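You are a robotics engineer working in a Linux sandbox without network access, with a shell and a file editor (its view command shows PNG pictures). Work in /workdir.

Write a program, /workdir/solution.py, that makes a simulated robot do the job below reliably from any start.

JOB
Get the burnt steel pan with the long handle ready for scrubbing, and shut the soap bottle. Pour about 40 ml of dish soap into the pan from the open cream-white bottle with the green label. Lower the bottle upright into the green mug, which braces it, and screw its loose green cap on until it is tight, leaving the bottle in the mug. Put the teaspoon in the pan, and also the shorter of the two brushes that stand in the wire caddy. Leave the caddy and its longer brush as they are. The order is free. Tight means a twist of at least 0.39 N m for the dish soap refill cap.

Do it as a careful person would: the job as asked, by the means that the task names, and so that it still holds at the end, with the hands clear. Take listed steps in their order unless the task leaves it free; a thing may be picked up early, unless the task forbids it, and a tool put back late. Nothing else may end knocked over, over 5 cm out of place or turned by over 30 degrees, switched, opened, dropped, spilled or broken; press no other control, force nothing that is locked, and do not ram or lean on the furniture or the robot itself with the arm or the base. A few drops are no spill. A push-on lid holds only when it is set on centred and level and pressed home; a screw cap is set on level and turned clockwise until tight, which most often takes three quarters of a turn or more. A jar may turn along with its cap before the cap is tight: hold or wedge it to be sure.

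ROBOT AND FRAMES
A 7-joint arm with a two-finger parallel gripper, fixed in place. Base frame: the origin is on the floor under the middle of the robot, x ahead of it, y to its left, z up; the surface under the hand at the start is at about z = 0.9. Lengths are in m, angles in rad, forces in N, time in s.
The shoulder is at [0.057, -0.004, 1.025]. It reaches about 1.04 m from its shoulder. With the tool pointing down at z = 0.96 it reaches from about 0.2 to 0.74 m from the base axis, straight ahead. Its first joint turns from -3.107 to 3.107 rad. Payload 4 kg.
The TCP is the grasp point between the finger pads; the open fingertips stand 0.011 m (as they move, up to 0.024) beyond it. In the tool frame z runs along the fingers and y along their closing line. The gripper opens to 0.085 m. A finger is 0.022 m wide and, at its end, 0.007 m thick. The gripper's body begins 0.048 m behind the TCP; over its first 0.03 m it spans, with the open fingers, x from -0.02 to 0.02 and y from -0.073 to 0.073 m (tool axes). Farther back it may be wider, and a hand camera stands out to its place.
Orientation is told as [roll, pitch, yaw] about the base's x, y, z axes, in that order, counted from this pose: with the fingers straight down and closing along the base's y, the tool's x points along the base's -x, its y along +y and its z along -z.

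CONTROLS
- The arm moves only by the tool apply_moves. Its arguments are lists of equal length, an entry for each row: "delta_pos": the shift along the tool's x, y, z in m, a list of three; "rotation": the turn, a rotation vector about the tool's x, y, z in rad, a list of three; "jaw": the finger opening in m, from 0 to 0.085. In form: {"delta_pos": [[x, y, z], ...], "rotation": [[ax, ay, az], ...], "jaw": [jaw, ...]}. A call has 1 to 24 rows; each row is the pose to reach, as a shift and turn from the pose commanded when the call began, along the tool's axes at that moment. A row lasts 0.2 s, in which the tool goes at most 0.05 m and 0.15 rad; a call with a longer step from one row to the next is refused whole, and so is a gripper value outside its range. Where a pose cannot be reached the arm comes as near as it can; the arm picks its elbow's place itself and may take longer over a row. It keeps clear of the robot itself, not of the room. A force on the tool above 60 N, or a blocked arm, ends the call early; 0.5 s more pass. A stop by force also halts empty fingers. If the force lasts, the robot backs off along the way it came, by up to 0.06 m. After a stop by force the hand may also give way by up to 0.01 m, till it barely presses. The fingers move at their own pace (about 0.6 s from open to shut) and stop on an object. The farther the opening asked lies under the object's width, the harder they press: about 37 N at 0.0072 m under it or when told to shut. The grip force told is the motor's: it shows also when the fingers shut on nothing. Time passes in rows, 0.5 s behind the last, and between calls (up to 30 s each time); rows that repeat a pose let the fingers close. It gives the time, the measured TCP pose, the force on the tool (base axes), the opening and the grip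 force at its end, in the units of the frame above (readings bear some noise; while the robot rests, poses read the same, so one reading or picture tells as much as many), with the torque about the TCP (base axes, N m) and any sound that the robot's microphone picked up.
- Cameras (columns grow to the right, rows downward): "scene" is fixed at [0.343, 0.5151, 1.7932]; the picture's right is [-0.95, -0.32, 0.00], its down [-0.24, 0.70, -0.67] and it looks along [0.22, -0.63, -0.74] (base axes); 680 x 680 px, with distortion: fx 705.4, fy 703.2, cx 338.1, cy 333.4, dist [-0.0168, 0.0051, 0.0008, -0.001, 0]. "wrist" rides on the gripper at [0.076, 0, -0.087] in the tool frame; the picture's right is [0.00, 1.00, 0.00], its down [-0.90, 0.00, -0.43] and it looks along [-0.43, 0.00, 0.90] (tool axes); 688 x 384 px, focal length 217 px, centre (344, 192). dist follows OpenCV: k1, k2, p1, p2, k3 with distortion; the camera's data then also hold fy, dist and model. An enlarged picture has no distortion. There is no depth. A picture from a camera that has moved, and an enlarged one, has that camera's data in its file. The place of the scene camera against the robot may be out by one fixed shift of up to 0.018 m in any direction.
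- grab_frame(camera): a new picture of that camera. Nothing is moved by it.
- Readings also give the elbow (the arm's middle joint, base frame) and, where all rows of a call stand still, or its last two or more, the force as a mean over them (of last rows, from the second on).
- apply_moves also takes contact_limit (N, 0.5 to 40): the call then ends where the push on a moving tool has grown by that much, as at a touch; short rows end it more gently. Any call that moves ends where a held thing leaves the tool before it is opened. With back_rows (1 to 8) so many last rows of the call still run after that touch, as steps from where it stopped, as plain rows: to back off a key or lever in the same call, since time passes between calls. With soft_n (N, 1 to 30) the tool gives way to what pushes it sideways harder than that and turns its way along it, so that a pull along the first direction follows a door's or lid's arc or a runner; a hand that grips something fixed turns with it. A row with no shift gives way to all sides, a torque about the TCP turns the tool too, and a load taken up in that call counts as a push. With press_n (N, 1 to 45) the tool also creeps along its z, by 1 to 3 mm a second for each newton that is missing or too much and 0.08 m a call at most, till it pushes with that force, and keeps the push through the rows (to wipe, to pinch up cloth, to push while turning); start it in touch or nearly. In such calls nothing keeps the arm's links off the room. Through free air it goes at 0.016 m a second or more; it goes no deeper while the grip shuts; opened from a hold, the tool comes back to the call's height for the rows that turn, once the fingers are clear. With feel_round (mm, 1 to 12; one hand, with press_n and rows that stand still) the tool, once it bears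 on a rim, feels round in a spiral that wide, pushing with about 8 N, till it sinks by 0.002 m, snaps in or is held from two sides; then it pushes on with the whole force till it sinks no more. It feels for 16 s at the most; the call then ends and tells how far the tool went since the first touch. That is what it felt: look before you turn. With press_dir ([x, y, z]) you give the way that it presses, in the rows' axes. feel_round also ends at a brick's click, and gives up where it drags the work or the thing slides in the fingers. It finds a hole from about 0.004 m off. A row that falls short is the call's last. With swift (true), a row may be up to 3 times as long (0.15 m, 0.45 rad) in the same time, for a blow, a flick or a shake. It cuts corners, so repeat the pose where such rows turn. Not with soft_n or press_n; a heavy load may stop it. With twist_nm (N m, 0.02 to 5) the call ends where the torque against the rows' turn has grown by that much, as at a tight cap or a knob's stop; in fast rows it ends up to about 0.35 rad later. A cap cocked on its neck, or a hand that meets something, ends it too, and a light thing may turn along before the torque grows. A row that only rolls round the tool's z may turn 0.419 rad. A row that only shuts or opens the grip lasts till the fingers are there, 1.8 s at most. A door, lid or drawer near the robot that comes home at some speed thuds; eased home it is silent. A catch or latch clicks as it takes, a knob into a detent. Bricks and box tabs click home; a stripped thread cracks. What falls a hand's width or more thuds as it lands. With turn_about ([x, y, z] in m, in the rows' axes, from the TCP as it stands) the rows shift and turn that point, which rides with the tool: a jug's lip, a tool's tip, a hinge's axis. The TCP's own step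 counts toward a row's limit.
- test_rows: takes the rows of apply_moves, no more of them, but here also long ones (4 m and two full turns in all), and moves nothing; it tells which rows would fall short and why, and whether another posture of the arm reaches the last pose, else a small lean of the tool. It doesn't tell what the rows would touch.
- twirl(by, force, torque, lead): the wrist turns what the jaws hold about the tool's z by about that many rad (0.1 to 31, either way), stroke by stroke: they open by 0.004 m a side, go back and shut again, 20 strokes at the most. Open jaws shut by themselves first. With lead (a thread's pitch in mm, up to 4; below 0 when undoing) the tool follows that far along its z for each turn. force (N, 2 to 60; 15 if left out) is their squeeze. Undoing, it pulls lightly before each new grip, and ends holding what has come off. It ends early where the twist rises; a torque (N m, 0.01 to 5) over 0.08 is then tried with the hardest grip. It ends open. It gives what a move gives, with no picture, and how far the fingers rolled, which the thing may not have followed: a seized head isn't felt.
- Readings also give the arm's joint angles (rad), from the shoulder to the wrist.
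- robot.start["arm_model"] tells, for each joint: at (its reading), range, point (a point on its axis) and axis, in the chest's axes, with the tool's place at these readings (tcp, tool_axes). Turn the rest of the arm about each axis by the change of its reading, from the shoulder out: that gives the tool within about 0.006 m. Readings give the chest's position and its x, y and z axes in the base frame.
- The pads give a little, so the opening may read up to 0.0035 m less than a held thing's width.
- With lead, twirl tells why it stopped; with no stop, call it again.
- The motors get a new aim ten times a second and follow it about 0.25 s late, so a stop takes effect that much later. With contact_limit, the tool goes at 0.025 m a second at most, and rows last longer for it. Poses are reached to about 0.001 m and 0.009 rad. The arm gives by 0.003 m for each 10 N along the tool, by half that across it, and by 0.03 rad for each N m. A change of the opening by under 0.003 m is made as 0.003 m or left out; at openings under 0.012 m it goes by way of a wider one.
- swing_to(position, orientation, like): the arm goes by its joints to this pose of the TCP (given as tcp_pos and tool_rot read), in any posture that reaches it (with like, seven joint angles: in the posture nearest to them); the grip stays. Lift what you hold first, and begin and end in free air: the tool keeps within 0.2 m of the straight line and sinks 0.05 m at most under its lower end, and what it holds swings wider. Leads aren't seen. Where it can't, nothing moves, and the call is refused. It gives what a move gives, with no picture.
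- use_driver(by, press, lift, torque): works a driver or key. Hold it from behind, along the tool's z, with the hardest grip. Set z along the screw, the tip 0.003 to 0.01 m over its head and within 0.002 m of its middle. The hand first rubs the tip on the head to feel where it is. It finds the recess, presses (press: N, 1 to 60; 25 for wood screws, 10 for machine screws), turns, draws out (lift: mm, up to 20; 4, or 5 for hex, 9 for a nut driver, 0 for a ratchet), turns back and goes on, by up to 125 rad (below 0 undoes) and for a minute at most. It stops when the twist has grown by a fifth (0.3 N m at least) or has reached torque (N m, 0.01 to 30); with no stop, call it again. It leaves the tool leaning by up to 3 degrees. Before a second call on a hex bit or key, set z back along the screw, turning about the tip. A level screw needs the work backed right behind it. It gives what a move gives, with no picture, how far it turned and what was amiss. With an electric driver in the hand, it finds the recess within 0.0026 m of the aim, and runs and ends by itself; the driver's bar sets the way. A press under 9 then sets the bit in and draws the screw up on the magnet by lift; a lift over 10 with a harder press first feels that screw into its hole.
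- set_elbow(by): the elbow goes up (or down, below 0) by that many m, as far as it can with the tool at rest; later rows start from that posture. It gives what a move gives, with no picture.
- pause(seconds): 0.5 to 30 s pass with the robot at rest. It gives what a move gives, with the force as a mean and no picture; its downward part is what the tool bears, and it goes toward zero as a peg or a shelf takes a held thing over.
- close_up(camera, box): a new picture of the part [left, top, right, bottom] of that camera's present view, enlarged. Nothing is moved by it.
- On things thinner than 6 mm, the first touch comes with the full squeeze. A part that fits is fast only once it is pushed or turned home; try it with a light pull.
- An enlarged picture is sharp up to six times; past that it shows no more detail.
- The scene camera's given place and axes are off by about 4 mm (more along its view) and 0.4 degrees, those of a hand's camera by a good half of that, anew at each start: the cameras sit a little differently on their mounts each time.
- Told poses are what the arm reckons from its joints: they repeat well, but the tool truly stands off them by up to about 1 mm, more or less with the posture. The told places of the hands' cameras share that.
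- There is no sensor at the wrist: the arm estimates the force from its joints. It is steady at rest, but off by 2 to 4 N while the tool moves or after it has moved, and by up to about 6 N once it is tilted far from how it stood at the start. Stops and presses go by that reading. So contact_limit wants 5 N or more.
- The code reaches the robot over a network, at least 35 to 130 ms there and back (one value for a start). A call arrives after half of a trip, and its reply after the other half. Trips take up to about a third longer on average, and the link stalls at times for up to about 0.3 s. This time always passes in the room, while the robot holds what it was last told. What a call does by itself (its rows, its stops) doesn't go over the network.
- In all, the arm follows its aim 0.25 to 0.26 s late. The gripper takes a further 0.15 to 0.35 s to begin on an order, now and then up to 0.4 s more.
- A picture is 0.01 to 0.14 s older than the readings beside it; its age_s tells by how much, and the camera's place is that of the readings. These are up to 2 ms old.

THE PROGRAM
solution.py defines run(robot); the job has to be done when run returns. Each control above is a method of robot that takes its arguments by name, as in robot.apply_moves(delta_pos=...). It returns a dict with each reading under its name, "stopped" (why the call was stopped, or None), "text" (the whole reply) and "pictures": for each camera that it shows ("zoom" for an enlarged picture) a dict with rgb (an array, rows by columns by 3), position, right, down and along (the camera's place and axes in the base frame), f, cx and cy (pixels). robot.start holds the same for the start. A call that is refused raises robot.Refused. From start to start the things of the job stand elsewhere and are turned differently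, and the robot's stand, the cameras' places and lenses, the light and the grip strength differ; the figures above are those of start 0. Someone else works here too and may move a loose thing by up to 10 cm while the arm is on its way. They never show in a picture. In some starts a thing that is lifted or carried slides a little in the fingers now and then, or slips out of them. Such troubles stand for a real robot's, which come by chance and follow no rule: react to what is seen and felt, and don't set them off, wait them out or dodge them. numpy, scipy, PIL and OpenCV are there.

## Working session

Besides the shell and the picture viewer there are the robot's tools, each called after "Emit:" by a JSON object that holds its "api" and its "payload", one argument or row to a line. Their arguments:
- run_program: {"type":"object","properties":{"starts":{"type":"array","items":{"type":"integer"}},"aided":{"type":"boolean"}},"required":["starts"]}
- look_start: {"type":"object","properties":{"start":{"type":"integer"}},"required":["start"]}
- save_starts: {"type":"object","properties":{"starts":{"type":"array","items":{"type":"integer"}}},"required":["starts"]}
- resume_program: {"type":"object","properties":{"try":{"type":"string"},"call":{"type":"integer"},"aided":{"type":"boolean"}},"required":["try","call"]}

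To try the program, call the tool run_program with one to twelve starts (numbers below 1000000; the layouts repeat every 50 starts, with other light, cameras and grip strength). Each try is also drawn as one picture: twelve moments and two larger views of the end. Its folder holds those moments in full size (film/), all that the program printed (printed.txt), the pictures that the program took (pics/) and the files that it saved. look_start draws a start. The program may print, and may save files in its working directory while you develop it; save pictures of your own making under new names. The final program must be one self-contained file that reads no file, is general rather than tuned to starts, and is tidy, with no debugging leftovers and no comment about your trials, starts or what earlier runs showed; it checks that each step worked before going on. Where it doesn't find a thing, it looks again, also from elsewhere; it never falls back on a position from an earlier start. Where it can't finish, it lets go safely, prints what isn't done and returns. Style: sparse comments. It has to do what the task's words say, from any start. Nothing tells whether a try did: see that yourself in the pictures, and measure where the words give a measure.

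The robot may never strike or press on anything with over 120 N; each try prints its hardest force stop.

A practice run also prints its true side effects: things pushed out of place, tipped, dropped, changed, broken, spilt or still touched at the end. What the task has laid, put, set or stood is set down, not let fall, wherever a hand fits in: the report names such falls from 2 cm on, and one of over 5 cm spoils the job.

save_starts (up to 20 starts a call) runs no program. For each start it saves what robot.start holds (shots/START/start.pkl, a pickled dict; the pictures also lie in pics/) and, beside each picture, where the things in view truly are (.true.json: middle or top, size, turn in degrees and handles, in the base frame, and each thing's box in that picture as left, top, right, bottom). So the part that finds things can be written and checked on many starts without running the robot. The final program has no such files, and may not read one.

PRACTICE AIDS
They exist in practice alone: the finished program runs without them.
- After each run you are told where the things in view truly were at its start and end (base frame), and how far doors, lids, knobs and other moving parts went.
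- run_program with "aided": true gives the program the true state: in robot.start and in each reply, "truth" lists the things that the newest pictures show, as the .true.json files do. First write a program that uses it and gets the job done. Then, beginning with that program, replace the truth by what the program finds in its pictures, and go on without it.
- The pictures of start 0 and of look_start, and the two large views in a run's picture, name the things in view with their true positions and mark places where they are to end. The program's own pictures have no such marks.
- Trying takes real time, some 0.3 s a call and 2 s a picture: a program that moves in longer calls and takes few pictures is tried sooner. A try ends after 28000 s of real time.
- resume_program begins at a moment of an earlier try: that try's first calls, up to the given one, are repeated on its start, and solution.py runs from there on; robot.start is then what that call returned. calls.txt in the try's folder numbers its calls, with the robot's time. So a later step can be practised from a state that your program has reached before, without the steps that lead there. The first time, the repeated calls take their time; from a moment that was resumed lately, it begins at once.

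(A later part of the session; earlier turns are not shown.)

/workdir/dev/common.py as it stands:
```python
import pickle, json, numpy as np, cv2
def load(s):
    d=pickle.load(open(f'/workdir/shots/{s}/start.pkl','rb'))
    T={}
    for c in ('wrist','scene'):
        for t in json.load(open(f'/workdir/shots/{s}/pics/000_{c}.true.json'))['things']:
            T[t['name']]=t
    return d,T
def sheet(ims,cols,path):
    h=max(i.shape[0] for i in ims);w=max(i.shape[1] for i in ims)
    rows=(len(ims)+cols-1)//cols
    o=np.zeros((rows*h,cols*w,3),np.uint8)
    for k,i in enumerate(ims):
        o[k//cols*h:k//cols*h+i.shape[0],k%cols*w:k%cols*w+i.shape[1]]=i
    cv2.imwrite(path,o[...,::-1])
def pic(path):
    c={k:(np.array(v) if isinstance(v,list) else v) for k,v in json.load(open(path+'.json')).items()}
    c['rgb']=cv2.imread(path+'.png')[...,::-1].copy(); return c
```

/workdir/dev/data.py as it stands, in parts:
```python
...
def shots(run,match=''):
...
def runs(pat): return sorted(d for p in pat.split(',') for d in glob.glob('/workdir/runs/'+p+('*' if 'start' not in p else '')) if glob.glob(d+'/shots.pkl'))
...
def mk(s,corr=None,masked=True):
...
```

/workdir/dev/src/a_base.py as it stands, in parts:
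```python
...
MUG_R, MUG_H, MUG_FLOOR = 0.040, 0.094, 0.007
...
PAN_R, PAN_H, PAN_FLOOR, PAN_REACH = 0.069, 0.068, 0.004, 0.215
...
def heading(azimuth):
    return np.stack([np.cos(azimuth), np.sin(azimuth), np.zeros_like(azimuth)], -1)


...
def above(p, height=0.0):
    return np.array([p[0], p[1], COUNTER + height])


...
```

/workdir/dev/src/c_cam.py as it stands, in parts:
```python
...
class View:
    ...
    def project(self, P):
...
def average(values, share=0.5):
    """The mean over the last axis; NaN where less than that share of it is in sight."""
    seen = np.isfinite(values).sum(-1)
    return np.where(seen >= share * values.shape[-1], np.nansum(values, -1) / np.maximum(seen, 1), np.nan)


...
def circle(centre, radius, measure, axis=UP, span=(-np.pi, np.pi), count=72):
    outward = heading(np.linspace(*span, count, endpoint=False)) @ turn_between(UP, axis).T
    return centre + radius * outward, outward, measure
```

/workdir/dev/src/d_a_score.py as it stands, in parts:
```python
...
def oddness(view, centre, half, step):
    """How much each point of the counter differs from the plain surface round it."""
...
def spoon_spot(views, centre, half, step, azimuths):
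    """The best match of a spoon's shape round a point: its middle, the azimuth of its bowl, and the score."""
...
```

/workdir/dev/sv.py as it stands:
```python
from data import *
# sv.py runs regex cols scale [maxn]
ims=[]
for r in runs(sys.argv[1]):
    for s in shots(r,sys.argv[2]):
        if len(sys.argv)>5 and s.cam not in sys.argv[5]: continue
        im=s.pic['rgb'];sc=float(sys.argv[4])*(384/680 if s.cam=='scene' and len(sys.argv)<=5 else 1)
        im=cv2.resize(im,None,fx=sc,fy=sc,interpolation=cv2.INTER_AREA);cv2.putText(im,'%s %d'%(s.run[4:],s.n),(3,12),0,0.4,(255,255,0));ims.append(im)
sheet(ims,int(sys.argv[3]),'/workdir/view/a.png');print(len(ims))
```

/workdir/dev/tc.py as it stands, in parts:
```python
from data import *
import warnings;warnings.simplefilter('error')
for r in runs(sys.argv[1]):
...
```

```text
025_start28 mug 11 0.64/0.16 | bottle  3 0.65/0.27 | cap  0 0.87/0.26 | pan 20 0.70/0.60 | h 9 0.44/0.18 | caddy 13 0.41/0.33 | spoon 581 -55 0.62 | dir 0.0 t 2 5 1
025_start3 mug  3 0.65/0.08 | bottle  3 0.61/0.23 | cap  0 0.87/0.46 | pan 11 0.85/0.68 | h 1 0.80/0.13 | caddy 17 0.35/0.27 | spoon 4 1 0.69 | dir 0.5 t 2 5 1
025_start33 mug  5 0.71/0.25 | bottle  4 0.58/0.22 | cap  0 0.87/0.55 | pan  7 0.86/0.50 | h 4 0.87/0.21 | caddy 23 0.31/0.25 | spoon 489 16 0.75 | dir 0.0 t 2 5 1
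025_start35 mug  2 0.55/0.22 | bottle  4 0.62/0.24 | cap  1 0.90/0.42 | pan 43 0.70/0.61 | h 14 0.51/0.34 | caddy 21 0.44/0.25 | spoon 11 0 0.54 | dir 0.0 t 2 5 1
025_start40 mug  4 0.59/0.15 | bottle  7 0.70/0.33 | cap  0 0.90/0.50 | pan 48 0.50/0.61 | h 15 0.51/0.17 | caddy 16 0.41/0.29 | spoon 5 1 0.72 | dir 0.0 t 2 5 1
025_start7 mug  7 0.48/0.22 | bottle  4 0.62/0.32 | cap  0 0.87/0.48 | pan 12 0.85/0.58 | h 6 0.57/0.13 | caddy 17 0.39/0.26 | spoon 636 -89 0.57 | dir 0.0 t 2 5 1Exception ignored in: <_io.FileIO name='/workdir/runs/025_start14/shots.pkl' mode='rb' closefd=True>
Traceback (most recent call last):
  File "/workdir/dev/data.py", line 8, in shots
    S,start=pickle.load(open(run+'/shots.pkl','rb'))
ResourceWarning: unclosed file <_io.BufferedReader name='/workdir/runs/025_start14/shots.pkl'>
Exception ignored in: <_io.FileIO name='/workdir/runs/025_start14/pics/003_wrist.json' mode='rb' closefd=True>
Traceback (most recent call last):
  File "/workdir/dev/common.py", line 17, in pic
    c={k:(np.array(v) if isinstance(v,list) else v) for k,v in json.load(open(path+'.json')).items()}
ResourceWarning: unclosed file <_io.TextIOWrapper name='/workdir/runs/025_start14/pics/003_wrist.json' mode='r' encoding='UTF-8'>
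Exception ignored in: <_io.FileIO name='/workdir/runs/025_start14/pics/005_wrist.json' mode='rb' closefd=True>
Traceback (most recent call last):
  File "/workdir/dev/common.py", line 17, in pic
    c={k:(np.array(v) if isinstance(v,list) else v) for k,v in json.load(open(path+'.json')).items()}
ResourceWarning: unclosed file <_io.TextIOWrapper name='/workdir/runs/025_start14/pics/005_wrist.json' mode='r' encoding='UTF-8'>
Exception ignored in: <_io.FileIO name='/workdir/runs/025_start14/pics/013_wrist.json' mode='rb' closefd=True>
Traceback (most recent call last):
  File "/workdir/dev/common.py", line 17, in pic
    c={k:(np.array(v) if isinstance(v,list) else v) for k,v in json.load(open(path+'.json')).items()}
ResourceWarning: unclosed file <_io.TextIOWrapper name='/workdir/runs/025_start14/pics/013_wrist.json' mode='r' encoding='UTF-8'>
Exception ignored in: <_io.FileIO name='/workdir/runs/025_start14/pics/016_wrist.json' mode='rb' closefd=True>
Traceback (most recent call last):
  File "/workdir/dev/common.py", line 17, in pic
    c={k:(np.array(v) if isinstance(v,list) else v) for k,v in json.load(open(path+'.json')).items()}
ResourceWarning: unclosed file <_io.TextIOWrapper name='/workdir/runs/025_start14/pics/016_wrist.json' mode='r' encoding='UTF-8'>
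Exception ignored in: <_io.FileIO name='/workdir/runs/025_start14/pics/017_scene.json' mode='rb' closefd=True>
Traceback (most recent call last):
  File "/workdir/dev/common.py", line 17, in pic
    c={k:(np.array(v) if isinstance(v,list) else v) for k,v in json.load(open(path+'.json')).items()}
ResourceWarning: unclosed file <_io.TextIOWrapper name='/workdir/runs/025_start14/pics/017_scene.json' mode='r' encoding='UTF-8'>
Exception ignored in: <_io.FileIO name='/workdir/runs/025_start14/shots.pkl' mode='rb' closefd=True>
Traceback (most recent call last):
  File "/workdir/dev/data.py", line 8, in shots
    S,start=pickle.load(open(run+'/shots.pkl','rb'))
ResourceWarning: unclosed file <_io.BufferedReader name='/workdir/runs/025_start14/shots.pkl'>
Exception ignored in: <_io.FileIO name='/workdir/runs/025_start14/pics/003_wrist.json' mode='rb' closefd=True>
Traceback (most recent call last):
  File "/workdir/dev/common.py", line 17, in pic
    c={k:(np.array(v) if isinstance(v,list) else v) for k,v in json.load(open(path+'.json')).items()}
ResourceWarning: unclosed file <_io.TextIOWrapper name='/workdir/runs/025_start14/pics/003_wrist.json' mode='r' encoding='UTF-8'>
Exception ignored in: <_io.FileIO name='/workdir/runs/025_start14/pics/005_wrist.json' mode='rb' closefd=True>
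Traceback (most recent call last):
  File "/workdir/dev/common.py", line 17, in pic
    c={k:(np.array(v) if isinstance(v,list) else v) for k,v in json.load(open(path+'.json')).items()}
ResourceWarning: unclosed file <_io.TextIOWrapper name='/workdir/runs/025_start14/pics/005_wrist.json' mode='r' encoding='UTF-8'>
Exception ignored in: <_io.FileIO name='/workdir/runs/025_start14/pics/013_wrist.json' mode='rb' closefd=True>
Traceback (most recent call last):
  File "/workdir/dev/common.py", line 17, in pic
    c={k:(np.array(v) if isinstance(v,list) else v) for k,v in json.load(open(path+'.json')).items()}
ResourceWarning: unclosed file <_io.TextIOWrapper name='/workdir/runs/025_start14/pics/013_wrist.json' mode='r' encoding='UTF-8'>
Exception ignored in: <_io.FileIO name='/workdir/runs/025_start14/pics/016_wrist.json' mode='rb' closefd=True>
Traceback (most recent call last):
  File "/workdir/dev/common.py", line 17, in pic
    c={k:(np.array(v) if isinstance(v,list) else v) for k,v in json.load(open(path+'.json')).items()}
ResourceWarning: unclosed file <_io.TextIOWrapper name='/workdir/runs/025_start14/pics/016_wrist.json' mode='r' encoding='UTF-8'>
Exception ignored in: <_io.FileIO name='/workdir/runs/025_start22/shots.pkl' mode='rb' closefd=True>
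Traceback (most recent call last):
  File "/workdir/dev/data.py", line 8, in shots
    S,start=pickle.load(open(run+'/shots.pkl','rb'))
ResourceWarning: unclosed file <_io.BufferedReader name='/workdir/runs/025_start22/shots.pkl'>
Exception ignored in: <_io.FileIO name='/workdir/runs/025_start22/pics/003_wrist.json' mode='rb' closefd=True>
Traceback (most recent call last):
  File "/workdir/dev/common.py", line 17, in pic
    c={k:(np.array(v) if isinstance(v,list) else v) for k,v in json.load(open(path+'.json')).items()}
ResourceWarning: unclosed file <_io.TextIOWrapper name='/workdir/runs/025_start22/pics/003_wrist.json' mode='r' encoding='UTF-8'>
Exception ignored in: <_io.FileIO name='/workdir/runs/025_start22/pics/005_wrist.json' mode='rb' closefd=True>
Traceback (most recent call last):
  File "/workdir/dev/common.py", line 17, in pic
    c={k:(np.array(v) if isinstance(v,list) else v) for k,v in json.load(open(path+'.json')).items()}
ResourceWarning: unclosed file <_io.TextIOWrapper name='/workdir/runs/025_start22/pics/005_wrist.json' mode='r' encoding='UTF-8'>
Exception ignored in: <_io.FileIO name='/workdir/runs/025_start22/pics/009_wrist.json' mode='rb' closefd=True>
Traceback (most recent call last):
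  File "/workdir/dev/common.py", line 17, in pic
    c={k:(np.array(v) if isinstance(v,list) else v) for k,v in json.load(open(path+'.json')).items()}
ResourceWarning: unclosed file <_io.TextIOWrapper name='/workdir/runs/025_start22/pics/009_wrist.json' mode='r' encoding='UTF-8'>
Exception ignored in: <_io.FileIO name='/workdir/runs/025_start22/pics/012_wrist.json' mode='rb' closefd=True>
Traceback (most recent call last):
  File "/workdir/dev/common.py", line 17, in pic
    c={k:(np.array(v) if isinstance(v,list) else v) for k,v in json.load(open(path+'.json')).items()}
ResourceWarning: unclosed file <_io.TextIOWrapper name='/workdir/runs/025_start22/pics/012_wrist.json' mode='r' encoding='UTF-8'>
Exception ignored in: <_io.FileIO name='/workdir/runs/025_start22/pics/013_scene.json' mode='rb' closefd=True>
Traceback (most recent call last):
  File "/workdir/dev/common.py", line 17, in pic
    c={k:(np.array(v) if isinstance(v,list) else v) for k,v in json.load(open(path+'.json')).items()}
ResourceWarning: unclosed file <_io.TextIOWrapper name='/workdir/runs/025_start22/pics/013_scene.json' mode='r' encoding='UTF-8'>
Exception ignored in: <_io.FileIO name='/workdir/runs/025_start22/shots.pkl' mode='rb' closefd=True>
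Traceback (most recent call last):
  File "/workdir/dev/data.py", line 8, in shots
    S,start=pickle.load(open(run+'/shots.pkl','rb'))
ResourceWarning: unclosed file <_io.BufferedReader name='/workdir/runs/025_start22/shots.pkl'>
Exception ignored in: <_io.FileIO name='/workdir/runs/025_start22/pics/003_wrist.json' mode='rb' closefd=True>
Traceback (most recent call last):
  File "/workdir/dev/common.py", line 17, in pic
    c={k:(np.array(v) if isinstance(v,list) else v) for k,v in json.load(open(path+'.json')).items()}
ResourceWarning: unclosed file <_io.TextIOWrapper name='/workdir/runs/025_start22/pics/003_wrist.json' mode='r' encoding='UTF-8'>
Exception ignored in: <_io.FileIO name='/workdir/runs/025_start22/pics/005_wrist.json' mode='rb' closefd=True>
Traceback (most recent call last):
  File "/workdir/dev/common.py", line 17, in pic
    c={k:(np.array(v) if isinstance(v,list) else v) for k,v in json.load(open(path+'.json')).items()}
ResourceWarning: unclosed file <_io.TextIOWrapper name='/workdir/runs/025_start22/pics/005_wrist.json' mode='r' encoding='UTF-8'>
Exception ignored in: <_io.FileIO name='/workdir/runs/025_start22/pics/009_wrist.json' mode='rb' closefd=True>
Traceback (most recent call last):
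  File "/workdir/dev/common.py", line 17, in pic
    c={k:(np.array(v) if isinstance(v,list) else v) for k,v in json.load(open(path+'.json')).items()}
ResourceWarning: unclosed file <_io.TextIOWrapper name='/workdir/runs/025_start22/pics/009_wrist.json' mode='r' encoding='UTF-8'>
Exception ignored in: <_io.FileIO name='/workdir/runs/025_start22/pics/012_wrist.json' mode='rb' closefd=True>
Traceback (most recent call last):
  File "/workdir/dev/common.py", line 17, in pic
    c={k:(np.array(v) if isinstance(v,list) else v) for k,v in json.load(open(path+'.json')).items()}
ResourceWarning: unclosed file <_io.TextIOWrapper name='/workdir/runs/025_start22/pics/012_wrist.json' mode='r' encoding='UTF-8'>
Exception ignored in: <_io.FileIO name='/workdir/runs/025_start28/shots.pkl' mode='rb' closefd=True>
Traceback (most recent call last):
  File "/workdir/dev/data.py", line 8, in shots
    S,start=pickle.load(open(run+'/shots.pkl','rb'))
ResourceWarning: unclosed file <_io.BufferedReader name='/workdir/runs/025_start28/shots.pkl'>
Exception ignored in: <_io.FileIO name='/workdir/runs/025_start28/pics/003_wrist.json' mode='rb' closefd=True>
Traceback (most recent call last):
  File "/workdir/dev/common.py", line 17, in pic
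    c={k:(np.array(v) if isinstance(v,list) else v) for k,v in json.load(open(path+'.json')).items()}
ResourceWarning: unclosed file <_io.TextIOWrapper name='/workdir/runs/025_start28/pics/003_wrist.json' mode='r' encoding='UTF-8'>
Exception ignored in: <_io.FileIO name='/workdir/runs/025_start28/pics/005_wrist.json' mode='rb' closefd=True>
Traceback (most recent call last):
  File "/workdir/dev/common.py", line 17, in pic
    c={k:(np.array(v) if isinstance(v,list) else v) for k,v in json.load(open(path+'.json')).items()}
ResourceWarning: unclosed file <_io.TextIOWrapper name='/workdir/runs/025_start28/pics/005_wrist.json' mode='r' encoding='UTF-8'>
Exception ignored in: <_io.FileIO name='/workdir/runs/025_start28/pics/013_wrist.json' mode='rb' closefd=True>
Traceback (most recent call last):
  File "/workdir/dev/common.py", line 17, in pic
    c={k:(np.array(v) if isinstance(v,list) else v) for k,v in json.load(open(path+'.json')).items()}
ResourceWarning: unclosed file <_io.TextIOWrapper name='/workdir/runs/025_start28/pics/013_wrist.json' mode='r' encoding='UTF-8'>
Exception ignored in: <_io.FileIO name='/workdir/runs/025_start28/pics/016_wrist.json' mode='rb' closefd=True>
Traceback (most recent call last):
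  File "/workdir/dev/common.py", line 17, in pic
    c={k:(np.array(v) if isinstance(v,list) else v) for k,v in json.load(open(path+'.json')).items()}
ResourceWarning: unclosed file <_io.TextIOWrapper name='/workdir/runs/025_start28/pics/016_wrist.json' mode='r' encoding='UTF-8'>
Exception ignored in: <_io.FileIO name='/workdir/runs/025_start28/pics/017_scene.json' mode='rb' closefd=True>
Traceback (most recent call last):
  File "/workdir/dev/common.py", line 17, in pic
    c={k:(np.array(v) if isinstance(v,list) else v) for k,v in json.load(open(path+'.json')).items()}
ResourceWarning: unclosed file <_io.TextIOWrapper name='/workdir/runs/025_start28/pics/017_scene.json' mode='r' encoding='UTF-8'>
Exception ignored in: <_io.FileIO name='/workdir/runs/025_start28/shots.pkl' mode='rb' closefd=True>
Traceback (most recent call last):
  File "/workdir/dev/data.py", line 8, in shots
    S,start=pickle.load(open(run+'/shots.pkl','rb'))
ResourceWarning: unclosed file <_io.BufferedReader name='/workdir/runs/025_start28/shots.pkl'>
Exception ignored in: <_io.FileIO name='/workdir/runs/025_start28/pics/003_wrist.json' mode='rb' closefd=True>
Traceback (most recent call last):
  File "/workdir/dev/common.py", line 17, in pic
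    c={k:(np.array(v) if isinstance(v,list) else v) for k,v in json.load(open(path+'.json')).items()}
ResourceWarning: unclosed file <_io.TextIOWrapper name='/workdir/runs/025_start28/pics/003_wrist.json' mode='r' encoding='UTF-8'>
Exception ignored in: <_io.FileIO name='/workdir/runs/025_start28/pics/005_wrist.json' mode='rb' closefd=True>
Traceback (most recent call last):
  File "/workdir/dev/common.py", line 17, in pic
    c={k:(np.array(v) if isinstance(v,list) else v) for k,v in json.load(open(path+'.json')).items()}
ResourceWarning: unclosed file <_io.TextIOWrapper name='/workdir/runs/025_start28/pics/005_wrist.json' mode='r' encoding='UTF-8'>
Exception ignored in: <_io.FileIO name='/workdir/runs/025_start28/pics/013_wrist.json' mode='rb' closefd=True>
Traceback (most recent call last):
  File "/workdir/dev/common.py", line 17, in pic
    c={k:(np.array(v) if isinstance(v,list) else v) for k,v in json.load(open(path+'.json')).items()}
ResourceWarning: unclosed file <_io.TextIOWrapper name='/workdir/runs/025_start28/pics/013_wrist.json' mode='r' encoding='UTF-8'>
Exception ignored in: <_io.FileIO name='/workdir/runs/025_start28/pics/016_wrist.json' mode='rb' closefd=True>
Traceback (most recent call last):
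  File "/workdir/dev/common.py", line 17, in pic
    c={k:(np.array(v) if isinstance(v,list) else v) for k,v in json.load(open(path+'.json')).items()}
ResourceWarning: unclosed file <_io.TextIOWrapper name='/workdir/runs/025_start28/pics/016_wrist.json' mode='r' encoding='UTF-8'>
Exception ignored in: <_io.FileIO name='/workdir/runs/025_start3/shots.pkl' mode='rb' closefd=True>
Traceback (most recent call last):
  File "/workdir/dev/data.py", line 8, in shots
    S,start=pickle.load(open(run+'/shots.pkl','rb'))
ResourceWarning: unclosed file <_io.BufferedReader name='/workdir/runs/025_start3/shots.pkl'>
Exception ignored in: <_io.FileIO name='/workdir/runs/025_start3/pics/003_wrist.json' mode='rb' closefd=True>
Traceback (most recent call last):
  File "/workdir/dev/common.py", line 17, in pic
    c={k:(np.array(v) if isinstance(v,list) else v) for k,v in json.load(open(path+'.json')).items()}
< truncated lines 175-270 >
...file <_io.TextIOWrapper name='/workdir/runs/025_start33/pics/013_wrist.json' mode='r' encoding='UTF-8'>
Exception ignored in: <_io.FileIO name='/workdir/runs/025_start33/pics/016_wrist.json' mode='rb' closefd=True>
Traceback (most recent call last):
  File "/workdir/dev/common.py", line 17, in pic
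    c={k:(np.array(v) if isinstance(v,list) else v) for k,v in json.load(open(path+'.json')).items()}
ResourceWarning: unclosed file <_io.TextIOWrapper name='/workdir/runs/025_start33/pics/016_wrist.json' mode='r' encoding='UTF-8'>
Exception ignored in: <_io.FileIO name='/workdir/runs/025_start35/shots.pkl' mode='rb' closefd=True>
Traceback (most recent call last):
  File "/workdir/dev/data.py", line 8, in shots
    S,start=pickle.load(open(run+'/shots.pkl','rb'))
ResourceWarning: unclosed file <_io.BufferedReader name='/workdir/runs/025_start35/shots.pkl'>
Exception ignored in: <_io.FileIO name='/workdir/runs/025_start35/pics/003_wrist.json' mode='rb' closefd=True>
Traceback (most recent call last):
  File "/workdir/dev/common.py", line 17, in pic
    c={k:(np.array(v) if isinstance(v,list) else v) for k,v in json.load(open(path+'.json')).items()}
ResourceWarning: unclosed file <_io.TextIOWrapper name='/workdir/runs/025_start35/pics/003_wrist.json' mode='r' encoding='UTF-8'>
Exception ignored in: <_io.FileIO name='/workdir/runs/025_start35/pics/005_wrist.json' mode='rb' closefd=True>
Traceback (most recent call last):
  File "/workdir/dev/common.py", line 17, in pic
    c={k:(np.array(v) if isinstance(v,list) else v) for k,v in json.load(open(path+'.json')).items()}
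ResourceWarning: unclosed file <_io.TextIOWrapper name='/workdir/runs/025_start35/pics/005_wrist.json' mode='r' encoding='UTF-8'>
Exception ignored in: <_io.FileIO name='/workdir/runs/025_start35/pics/009_wrist.json' mode='rb' closefd=True>
Traceback (most recent call last):
  File "/workdir/dev/common.py", line 17, in pic
    c={k:(np.array(v) if isinstance(v,list) else v) for k,v in json.load(open(path+'.json')).items()}
ResourceWarning: unclosed file <_io.TextIOWrapper name='/workdir/runs/025_start35/pics/009_wrist.json' mode='r' encoding='UTF-8'>
Exception ignored in: <_io.FileIO name='/workdir/runs/025_start35/pics/012_wrist.json' mode='rb' closefd=True>
Traceback (most recent call last):
  File "/workdir/dev/common.py", line 17, in pic
    c={k:(np.array(v) if isinstance(v,list) else v) for k,v in json.load(open(path+'.json')).items()}
ResourceWarning: unclosed file <_io.TextIOWrapper name='/workdir/runs/025_start35/pics/012_wrist.json' mode='r' encoding='UTF-8'>
Exception ignored in: <_io.FileIO name='/workdir/runs/025_start35/pics/013_scene.json' mode='rb' closefd=True>
Traceback (most recent call last):
  File "/workdir/dev/common.py", line 17, in pic
    c={k:(np.array(v) if isinstance(v,list) else v) for k,v in json.load(open(path+'.json')).items()}
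ResourceWarning: unclosed file <_io.TextIOWrapper name='/workdir/runs/025_start35/pics/013_scene.json' mode='r' encoding='UTF-8'>
Exception ignored in: <_io.FileIO name='/workdir/runs/025_start35/shots.pkl' mode='rb' closefd=True>
Traceback (most recent call last):
  File "/workdir/dev/data.py", line 8, in shots
    S,start=pickle.load(open(run+'/shots.pkl','rb'))
ResourceWarning: unclosed file <_io.BufferedReader name='/workdir/runs/025_start35/shots.pkl'>
Exception ignored in: <_io.FileIO name='/workdir/runs/025_start35/pics/003_wrist.json' mode='rb' closefd=True>
Traceback (most recent call last):
  File "/workdir/dev/common.py", line 17, in pic
    c={k:(np.array(v) if isinstance(v,list) else v) for k,v in json.load(open(path+'.json')).items()}
ResourceWarning: unclosed file <_io.TextIOWrapper name='/workdir/runs/025_start35/pics/003_wrist.json' mode='r' encoding='UTF-8'>
Exception ignored in: <_io.FileIO name='/workdir/runs/025_start35/pics/005_wrist.json' mode='rb' closefd=True>
Traceback (most recent call last):
  File "/workdir/dev/common.py", line 17, in pic
    c={k:(np.array(v) if isinstance(v,list) else v) for k,v in json.load(open(path+'.json')).items()}
ResourceWarning: unclosed file <_io.TextIOWrapper name='/workdir/runs/025_start35/pics/005_wrist.json' mode='r' encoding='UTF-8'>
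Exception ignored in: <_io.FileIO name='/workdir/runs/025_start35/pics/009_wrist.json' mode='rb' closefd=True>
Traceback (most recent call last):
  File "/workdir/dev/common.py", line 17, in pic
    c={k:(np.array(v) if isinstance(v,list) else v) for k,v in json.load(open(path+'.json')).items()}
ResourceWarning: unclosed file <_io.TextIOWrapper name='/workdir/runs/025_start35/pics/009_wrist.json' mode='r' encoding='UTF-8'>
Exception ignored in: <_io.FileIO name='/workdir/runs/025_start35/pics/012_wrist.json' mode='rb' closefd=True>
Traceback (most recent call last):
  File "/workdir/dev/common.py", line 17, in pic
    c={k:(np.array(v) if isinstance(v,list) else v) for k,v in json.load(open(path+'.json')).items()}
ResourceWarning: unclosed file <_io.TextIOWrapper name='/workdir/runs/025_start35/pics/012_wrist.json' mode='r' encoding='UTF-8'>
Exception ignored in: <_io.FileIO name='/workdir/runs/025_start40/shots.pkl' mode='rb' closefd=True>
Traceback (most recent call last):
  File "/workdir/dev/data.py", line 8, in shots
    S,start=pickle.load(open(run+'/shots.pkl','rb'))
ResourceWarning: unclosed file <_io.BufferedReader name='/workdir/runs/025_start40/shots.pkl'>
Exception ignored in: <_io.FileIO name='/workdir/runs/025_start40/pics/004_wrist.json' mode='rb' closefd=True>
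Traceback (most recent call last):
  File "/workdir/dev/common.py", line 17, in pic
    c={k:(np.array(v) if isinstance(v,list) else v) for k,v in json.load(open(path+'.json')).items()}
ResourceWarning: unclosed file <_io.TextIOWrapper name='/workdir/runs/025_start40/pics/004_wrist.json' mode='r' encoding='UTF-8'>
Exception ignored in: <_io.FileIO name='/workdir/runs/025_start40/pics/006_wrist.json' mode='rb' closefd=True>
Traceback (most recent call last):
  File "/workdir/dev/common.py", line 17, in pic
    c={k:(np.array(v) if isinstance(v,list) else v) for k,v in json.load(open(path+'.json')).items()}
ResourceWarning: unclosed file <_io.TextIOWrapper name='/workdir/runs/025_start40/pics/006_wrist.json' mode='r' encoding='UTF-8'>
Exception ignored in: <_io.FileIO name='/workdir/runs/025_start40/pics/010_wrist.json' mode='rb' closefd=True>
Traceback (most recent call last):
  File "/workdir/dev/common.py", line 17, in pic
    c={k:(np.array(v) if isinstance(v,list) else v) for k,v in json.load(open(path+'.json')).items()}
ResourceWarning: unclosed file <_io.TextIOWrapper name='/workdir/runs/025_start40/pics/010_wrist.json' mode='r' encoding='UTF-8'>
Exception ignored in: <_io.FileIO name='/workdir/runs/025_start40/pics/013_wrist.json' mode='rb' closefd=True>
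Traceback (most recent call last):
  File "/workdir/dev/common.py", line 17, in pic
    c={k:(np.array(v) if isinstance(v,list) else v) for k,v in json.load(open(path+'.json')).items()}
ResourceWarning: unclosed file <_io.TextIOWrapper name='/workdir/runs/025_start40/pics/013_wrist.json' mode='r' encoding='UTF-8'>
Exception ignored in: <_io.FileIO name='/workdir/runs/025_start40/pics/014_scene.json' mode='rb' closefd=True>
Traceback (most recent call last):
  File "/workdir/dev/common.py", line 17, in pic
    c={k:(np.array(v) if isinstance(v,list) else v) for k,v in json.load(open(path+'.json')).items()}
ResourceWarning: unclosed file <_io.TextIOWrapper name='/workdir/runs/025_start40/pics/014_scene.json' mode='r' encoding='UTF-8'>
Exception ignored in: <_io.FileIO name='/workdir/runs/025_start40/shots.pkl' mode='rb' closefd=True>
Traceback (most recent call last):
  File "/workdir/dev/data.py", line 8, in shots
    S,start=pickle.load(open(run+'/shots.pkl','rb'))
ResourceWarning: unclosed file <_io.BufferedReader name='/workdir/runs/025_start40/shots.pkl'>
Exception ignored in: <_io.FileIO name='/workdir/runs/025_start40/pics/004_wrist.json' mode='rb' closefd=True>
Traceback (most recent call last):
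  File "/workdir/dev/common.py", line 17, in pic
    c={k:(np.array(v) if isinstance(v,list) else v) for k,v in json.load(open(path+'.json')).items()}
ResourceWarning: unclosed file <_io.TextIOWrapper name='/workdir/runs/025_start40/pics/004_wrist.json' mode='r' encoding='UTF-8'>
Exception ignored in: <_io.FileIO name='/workdir/runs/025_start40/pics/006_wrist.json' mode='rb' closefd=True>
Traceback (most recent call last):
  File "/workdir/dev/common.py", line 17, in pic
    c={k:(np.array(v) if isinstance(v,list) else v) for k,v in json.load(open(path+'.json')).items()}
ResourceWarning: unclosed file <_io.TextIOWrapper name='/workdir/runs/025_start40/pics/006_wrist.json' mode='r' encoding='UTF-8'>
Exception ignored in: <_io.FileIO name='/workdir/runs/025_start40/pics/010_wrist.json' mode='rb' closefd=True>
Traceback (most recent call last):
  File "/workdir/dev/common.py", line 17, in pic
    c={k:(np.array(v) if isinstance(v,list) else v) for k,v in json.load(open(path+'.json')).items()}
ResourceWarning: unclosed file <_io.TextIOWrapper name='/workdir/runs/025_start40/pics/010_wrist.json' mode='r' encoding='UTF-8'>
Exception ignored in: <_io.FileIO name='/workdir/runs/025_start40/pics/013_wrist.json' mode='rb' closefd=True>
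Traceback (most recent call last):
  File "/workdir/dev/common.py", line 17, in pic
    c={k:(np.array(v) if isinstance(v,list) else v) for k,v in json.load(open(path+'.json')).items()}
ResourceWarning: unclosed file <_io.TextIOWrapper name='/workdir/runs/025_start40/pics/013_wrist.json' mode='r' encoding='UTF-8'>
Exception ignored in: <_io.FileIO name='/workdir/runs/025_start7/shots.pkl' mode='rb' closefd=True>
Traceback (most recent call last):
  File "/workdir/dev/data.py", line 8, in shots
    S,start=pickle.load(open(run+'/shots.pkl','rb'))
ResourceWarning: unclosed file <_io.BufferedReader name='/workdir/runs/025_start7/shots.pkl'>
Exception ignored in: <_io.FileIO name='/workdir/runs/025_start7/pics/004_wrist.json' mode='rb' closefd=True>
Traceback (most recent call last):
  File "/workdir/dev/common.py", line 17, in pic
    c={k:(np.array(v) if isinstance(v,list) else v) for k,v in json.load(open(path+'.json')).items()}
ResourceWarning: unclosed file <_io.TextIOWrapper name='/workdir/runs/025_start7/pics/004_wrist.json' mode='r' encoding='UTF-8'>
Exception ignored in: <_io.FileIO name='/workdir/runs/025_start7/pics/006_wrist.json' mode='rb' closefd=True>
Traceback (most recent call last):
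  File "/workdir/dev/common.py", line 17, in pic
    c={k:(np.array(v) if isinstance(v,list) else v) for k,v in json.load(open(path+'.json')).items()}
ResourceWarning: unclosed file <_io.TextIOWrapper name='/workdir/runs/025_start7/pics/006_wrist.json' mode='r' encoding='UTF-8'>
Exception ignored in: <_io.FileIO name='/workdir/runs/025_start7/pics/015_wrist.json' mode='rb' closefd=True>
Traceback (most recent call last):
  File "/workdir/dev/common.py", line 17, in pic
    c={k:(np.array(v) if isinstance(v,list) else v) for k,v in json.load(open(path+'.json')).items()}
ResourceWarning: unclosed file <_io.TextIOWrapper name='/workdir/runs/025_start7/pics/015_wrist.json' mode='r' encoding='UTF-8'>
Exception ignored in: <_io.FileIO name='/workdir/runs/025_start7/pics/018_wrist.json' mode='rb' closefd=True>
Traceback (most recent call last):
  File "/workdir/dev/common.py", line 17, in pic
    c={k:(np.array(v) if isinstance(v,list) else v) for k,v in json.load(open(path+'.json')).items()}
ResourceWarning: unclosed file <_io.TextIOWrapper name='/workdir/runs/025_start7/pics/018_wrist.json' mode='r' encoding='UTF-8'>
Exception ignored in: <_io.FileIO name='/workdir/runs/025_start7/pics/019_scene.json' mode='rb' closefd=True>
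Traceback (most recent call last):
  File "/workdir/dev/common.py", line 17, in pic
    c={k:(np.array(v) if isinstance(v,list) else v) for k,v in json.load(open(path+'.json')).items()}
ResourceWarning: unclosed file <_io.TextIOWrapper name='/workdir/runs/025_start7/pics/019_scene.json' mode='r' encoding='UTF-8'>
Exception ignored in: <_io.FileIO name='/workdir/runs/025_start7/shots.pkl' mode='rb' closefd=True>
Traceback (most recent call last):
  File "/workdir/dev/data.py", line 8, in shots
    S,start=pickle.load(open(run+'/shots.pkl','rb'))
ResourceWarning: unclosed file <_io.BufferedReader name='/workdir/runs/025_start7/shots.pkl'>
Exception ignored in: <_io.FileIO name='/workdir/runs/025_start7/pics/004_wrist.json' mode='rb' closefd=True>
Traceback (most recent call last):
  File "/workdir/dev/common.py", line 17, in pic
    c={k:(np.array(v) if isinstance(v,list) else v) for k,v in json.load(open(path+'.json')).items()}
ResourceWarning: unclosed file <_io.TextIOWrapper name='/workdir/runs/025_start7/pics/004_wrist.json' mode='r' encoding='UTF-8'>
Exception ignored in: <_io.FileIO name='/workdir/runs/025_start7/pics/006_wrist.json' mode='rb' closefd=True>
Traceback (most recent call last):
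  File "/workdir/dev/common.py", line 17, in pic
    c={k:(np.array(v) if isinstance(v,list) else v) for k,v in json.load(open(path+'.json')).items()}
ResourceWarning: unclosed file <_io.TextIOWrapper name='/workdir/runs/025_start7/pics/006_wrist.json' mode='r' encoding='UTF-8'>
Exception ignored in: <_io.FileIO name='/workdir/runs/025_start7/pics/015_wrist.json' mode='rb' closefd=True>
Traceback (most recent call last):
  File "/workdir/dev/common.py", line 17, in pic
    c={k:(np.array(v) if isinstance(v,list) else v) for k,v in json.load(open(path+'.json')).items()}
ResourceWarning: unclosed file <_io.TextIOWrapper name='/workdir/runs/025_start7/pics/015_wrist.json' mode='r' encoding='UTF-8'>
Exception ignored in: <_io.FileIO name='/workdir/runs/025_start7/pics/018_wrist.json' mode='rb' closefd=True>
Traceback (most recent call last):
  File "/workdir/dev/common.py", line 17, in pic
    c={k:(np.array(v) if isinstance(v,list) else v) for k,v in json.load(open(path+'.json')).items()}
ResourceWarning: unclosed file <_io.TextIOWrapper name='/workdir/runs/025_start7/pics/018_wrist.json' mode='r' encoding='UTF-8'>
```

```bash
cd /workdir/dev; sed -i "s/simplefilter('error')/simplefilter('error',RuntimeWarning)/" tc.py; cat > r4.py <<'E'
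from data import *
ims=[]
for r in runs('025_start22,025_start28,025_start33,025_start7'):
    S=list(shots(r,'outlook'));W=[mk(s) for s in S];s=S[-1]
    c=np.array([0.52,-0.2,0.906])
    O=np.dstack([oddness(v,c,0.6,0.003) for v in W]);odd=np.nan_to_num(average(O,1e-3))
    p,a,x=spoon_spot(W,c,0.501,0.003,np.radians(np.arange(0,360,6.)))
    im=np.dstack([255*odd,255*odd,np.maximum(255*odd,30*np.isfinite(O).sum(-1))]).astype(np.uint8)
    cv2.circle(im,tuple((((p-c)[1::-1]+0.6)/0.003).astype(int).tolist()),25,(255,0,0))
    ims.append(im[::-1,::-1])
sheet(ims,4,'/workdir/view/a.png')
E
python r4.py 2>&1 | tail
```

```text
(no output)
```

View /workdir/view/a.png

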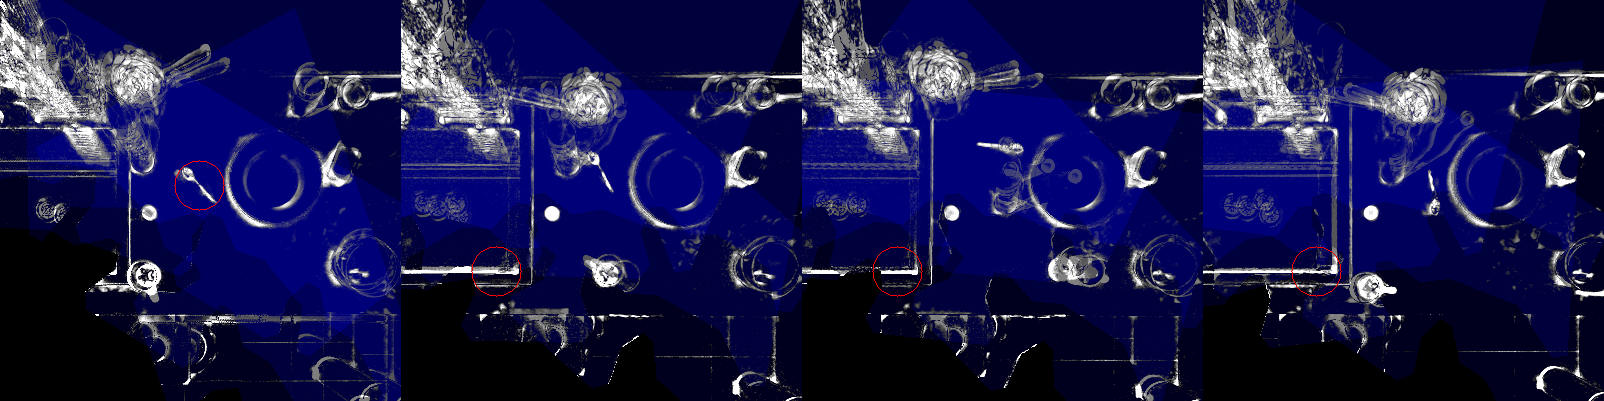

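```bash
cd /workdir/dev; cat > r5.py <<'E'
from data import *
ims=[]
for r in runs('025_start22,025_start35,025_start40'):
    for pat,n,h,r0,r1 in (('calibrate','mug',MUG_H,0.02,0.05),('soap/find:pan','pan',PAN_H,0.035,0.085)):
        s=next(shots(r,pat));v=mk(s)
        A=np.linspace(0,2*np.pi,600)+s.facing[n];Rr=np.linspace(r0,r1,150 if n=='mug' else 250)
        P=above(s.at[n],h)+Rr[:,None,None]*heading(A)
        im=cv2.remap(s.pic['rgb'],v.project(P).astype(np.float32),None,cv2.INTER_LINEAR);im=(255*(im/255.)**0.6).astype(np.uint8)
        im[::25,:12]=(255,0,0);ims.append(im)
sheet([np.vstack(ims[k:k+2]) for k in (0,2,4)],3,'/workdir/view/a.png')
E
python r5.py 2>&1 | tail
```

```text
(no output)
```

View /workdir/view/a.png

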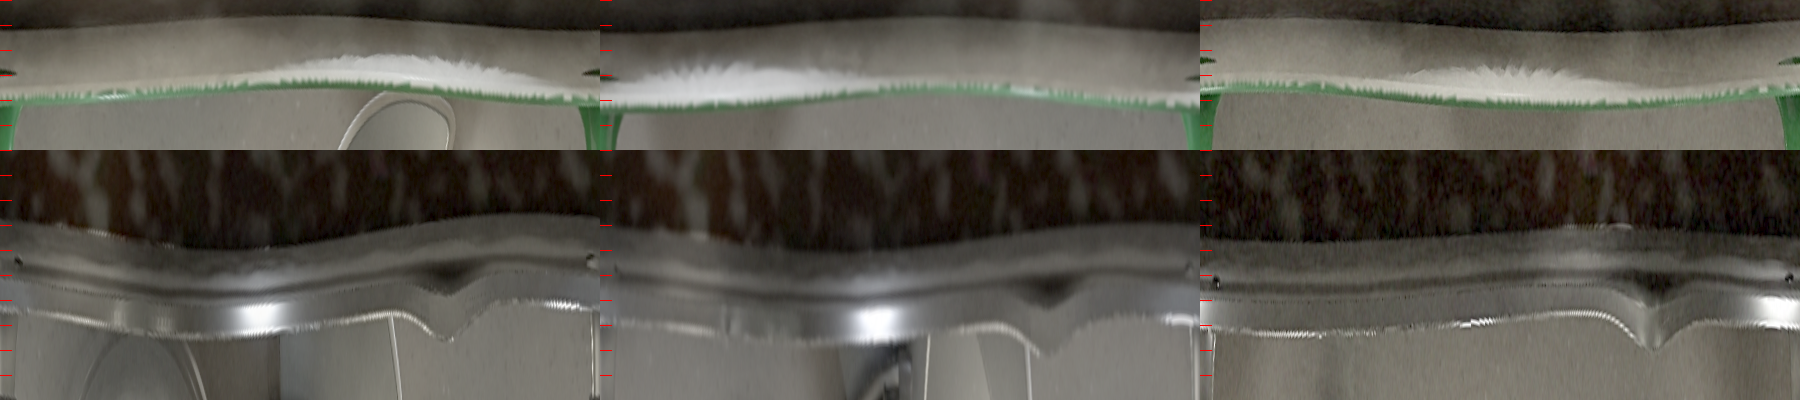

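```bash
cd /workdir/dev; python sv.py 025_start33 'set_cap/find:cap|close_in:cap|held_cap' 4 0.6 2>&1 | tail -3; grep -n "set_cap" /workdir/runs/025_start33/log.txt | cut -c1-230 | sed -n 8,22p
```

```text
13
152:132 214.1 apply_moves set_cap/close_in:cap/feel/go p[0.48, -0.0499, 0.927] w0.0524 F[0.7, 1.3, 0.4]   
153:133 0.0 close_up set_cap/close_in:cap/check:cap/glance:cap/close_up pNone w0.0000 FNone   
154:134 215.7 apply_moves set_cap/grip p[0.4804, -0.0499, 0.9272] w0.0365 F[-0.1, 1.1, -2.4]   
155:135 0.0 close_up set_cap/held_cap/close_up pNone w0.0000 FNone   
156:136 217.2 apply_moves set_cap/lift p[0.4799, -0.0497, 0.977] w0.0365 F[0.4, 1.5, -0.8]   cap[0.48, -0.05, 0.959] y-90 t0
157:137 220.1 apply_moves set_cap/travel/move p[0.397, -0.2143, 1.16] w0.0000 F[1.5, 1.6, -0.2] stopped in row 11: the held thing left the tool; the commanded pose is now the measured one  cap[0.481, -0.145, 0.918] y103 t90
158:  TROUBLE set_cap the arm was stopped on its way stopped in row 11: the held thing left the tool; the commanded pose is now the measured one
162:141 225.2 apply_moves set_cap/find:bottle/hover:bottle/travel/move p[0.2861, -0.3389, 1.1513] w0.0848 F[1.4, 2.3, -1.6]   cap[0.458, -0.047, 0.918] y103 t90
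163:142 0.0 close_up set_cap/find:bottle/check:bottle/glance:bottle/close_up pNone w0.0000 FNone   
164:143 227.1 apply_moves set_cap/find:cap/hover:cap/travel/move p[0.3574, -0.1881, 1.1215] w0.0848 F[1.2, 0.2, -1.0]   
165:144 0.0 close_up set_cap/find:cap/check:cap/glance:cap/close_up pNone w0.0000 FNone   
166:145 229.5 apply_moves set_cap/find:cap/hover:cap/travel/move p[0.412, -0.0426, 1.1231] w0.0848 F[1.3, -0.4, -0.1]   
167:146 0.0 close_up set_cap/find:cap/check:cap/glance:cap/close_up pNone w0.0000 FNone   
168:147 232.0 apply_moves set_cap/grip p[0.4119, -0.042, 1.123] w0.0521 F[2.4, -0.5, -1.2]   
169:148 233.7 apply_moves set_cap/travel/move p[0.458, -0.0463, 0.9865] w0.0521 F[0.0, 2.3, -0.2]   
```

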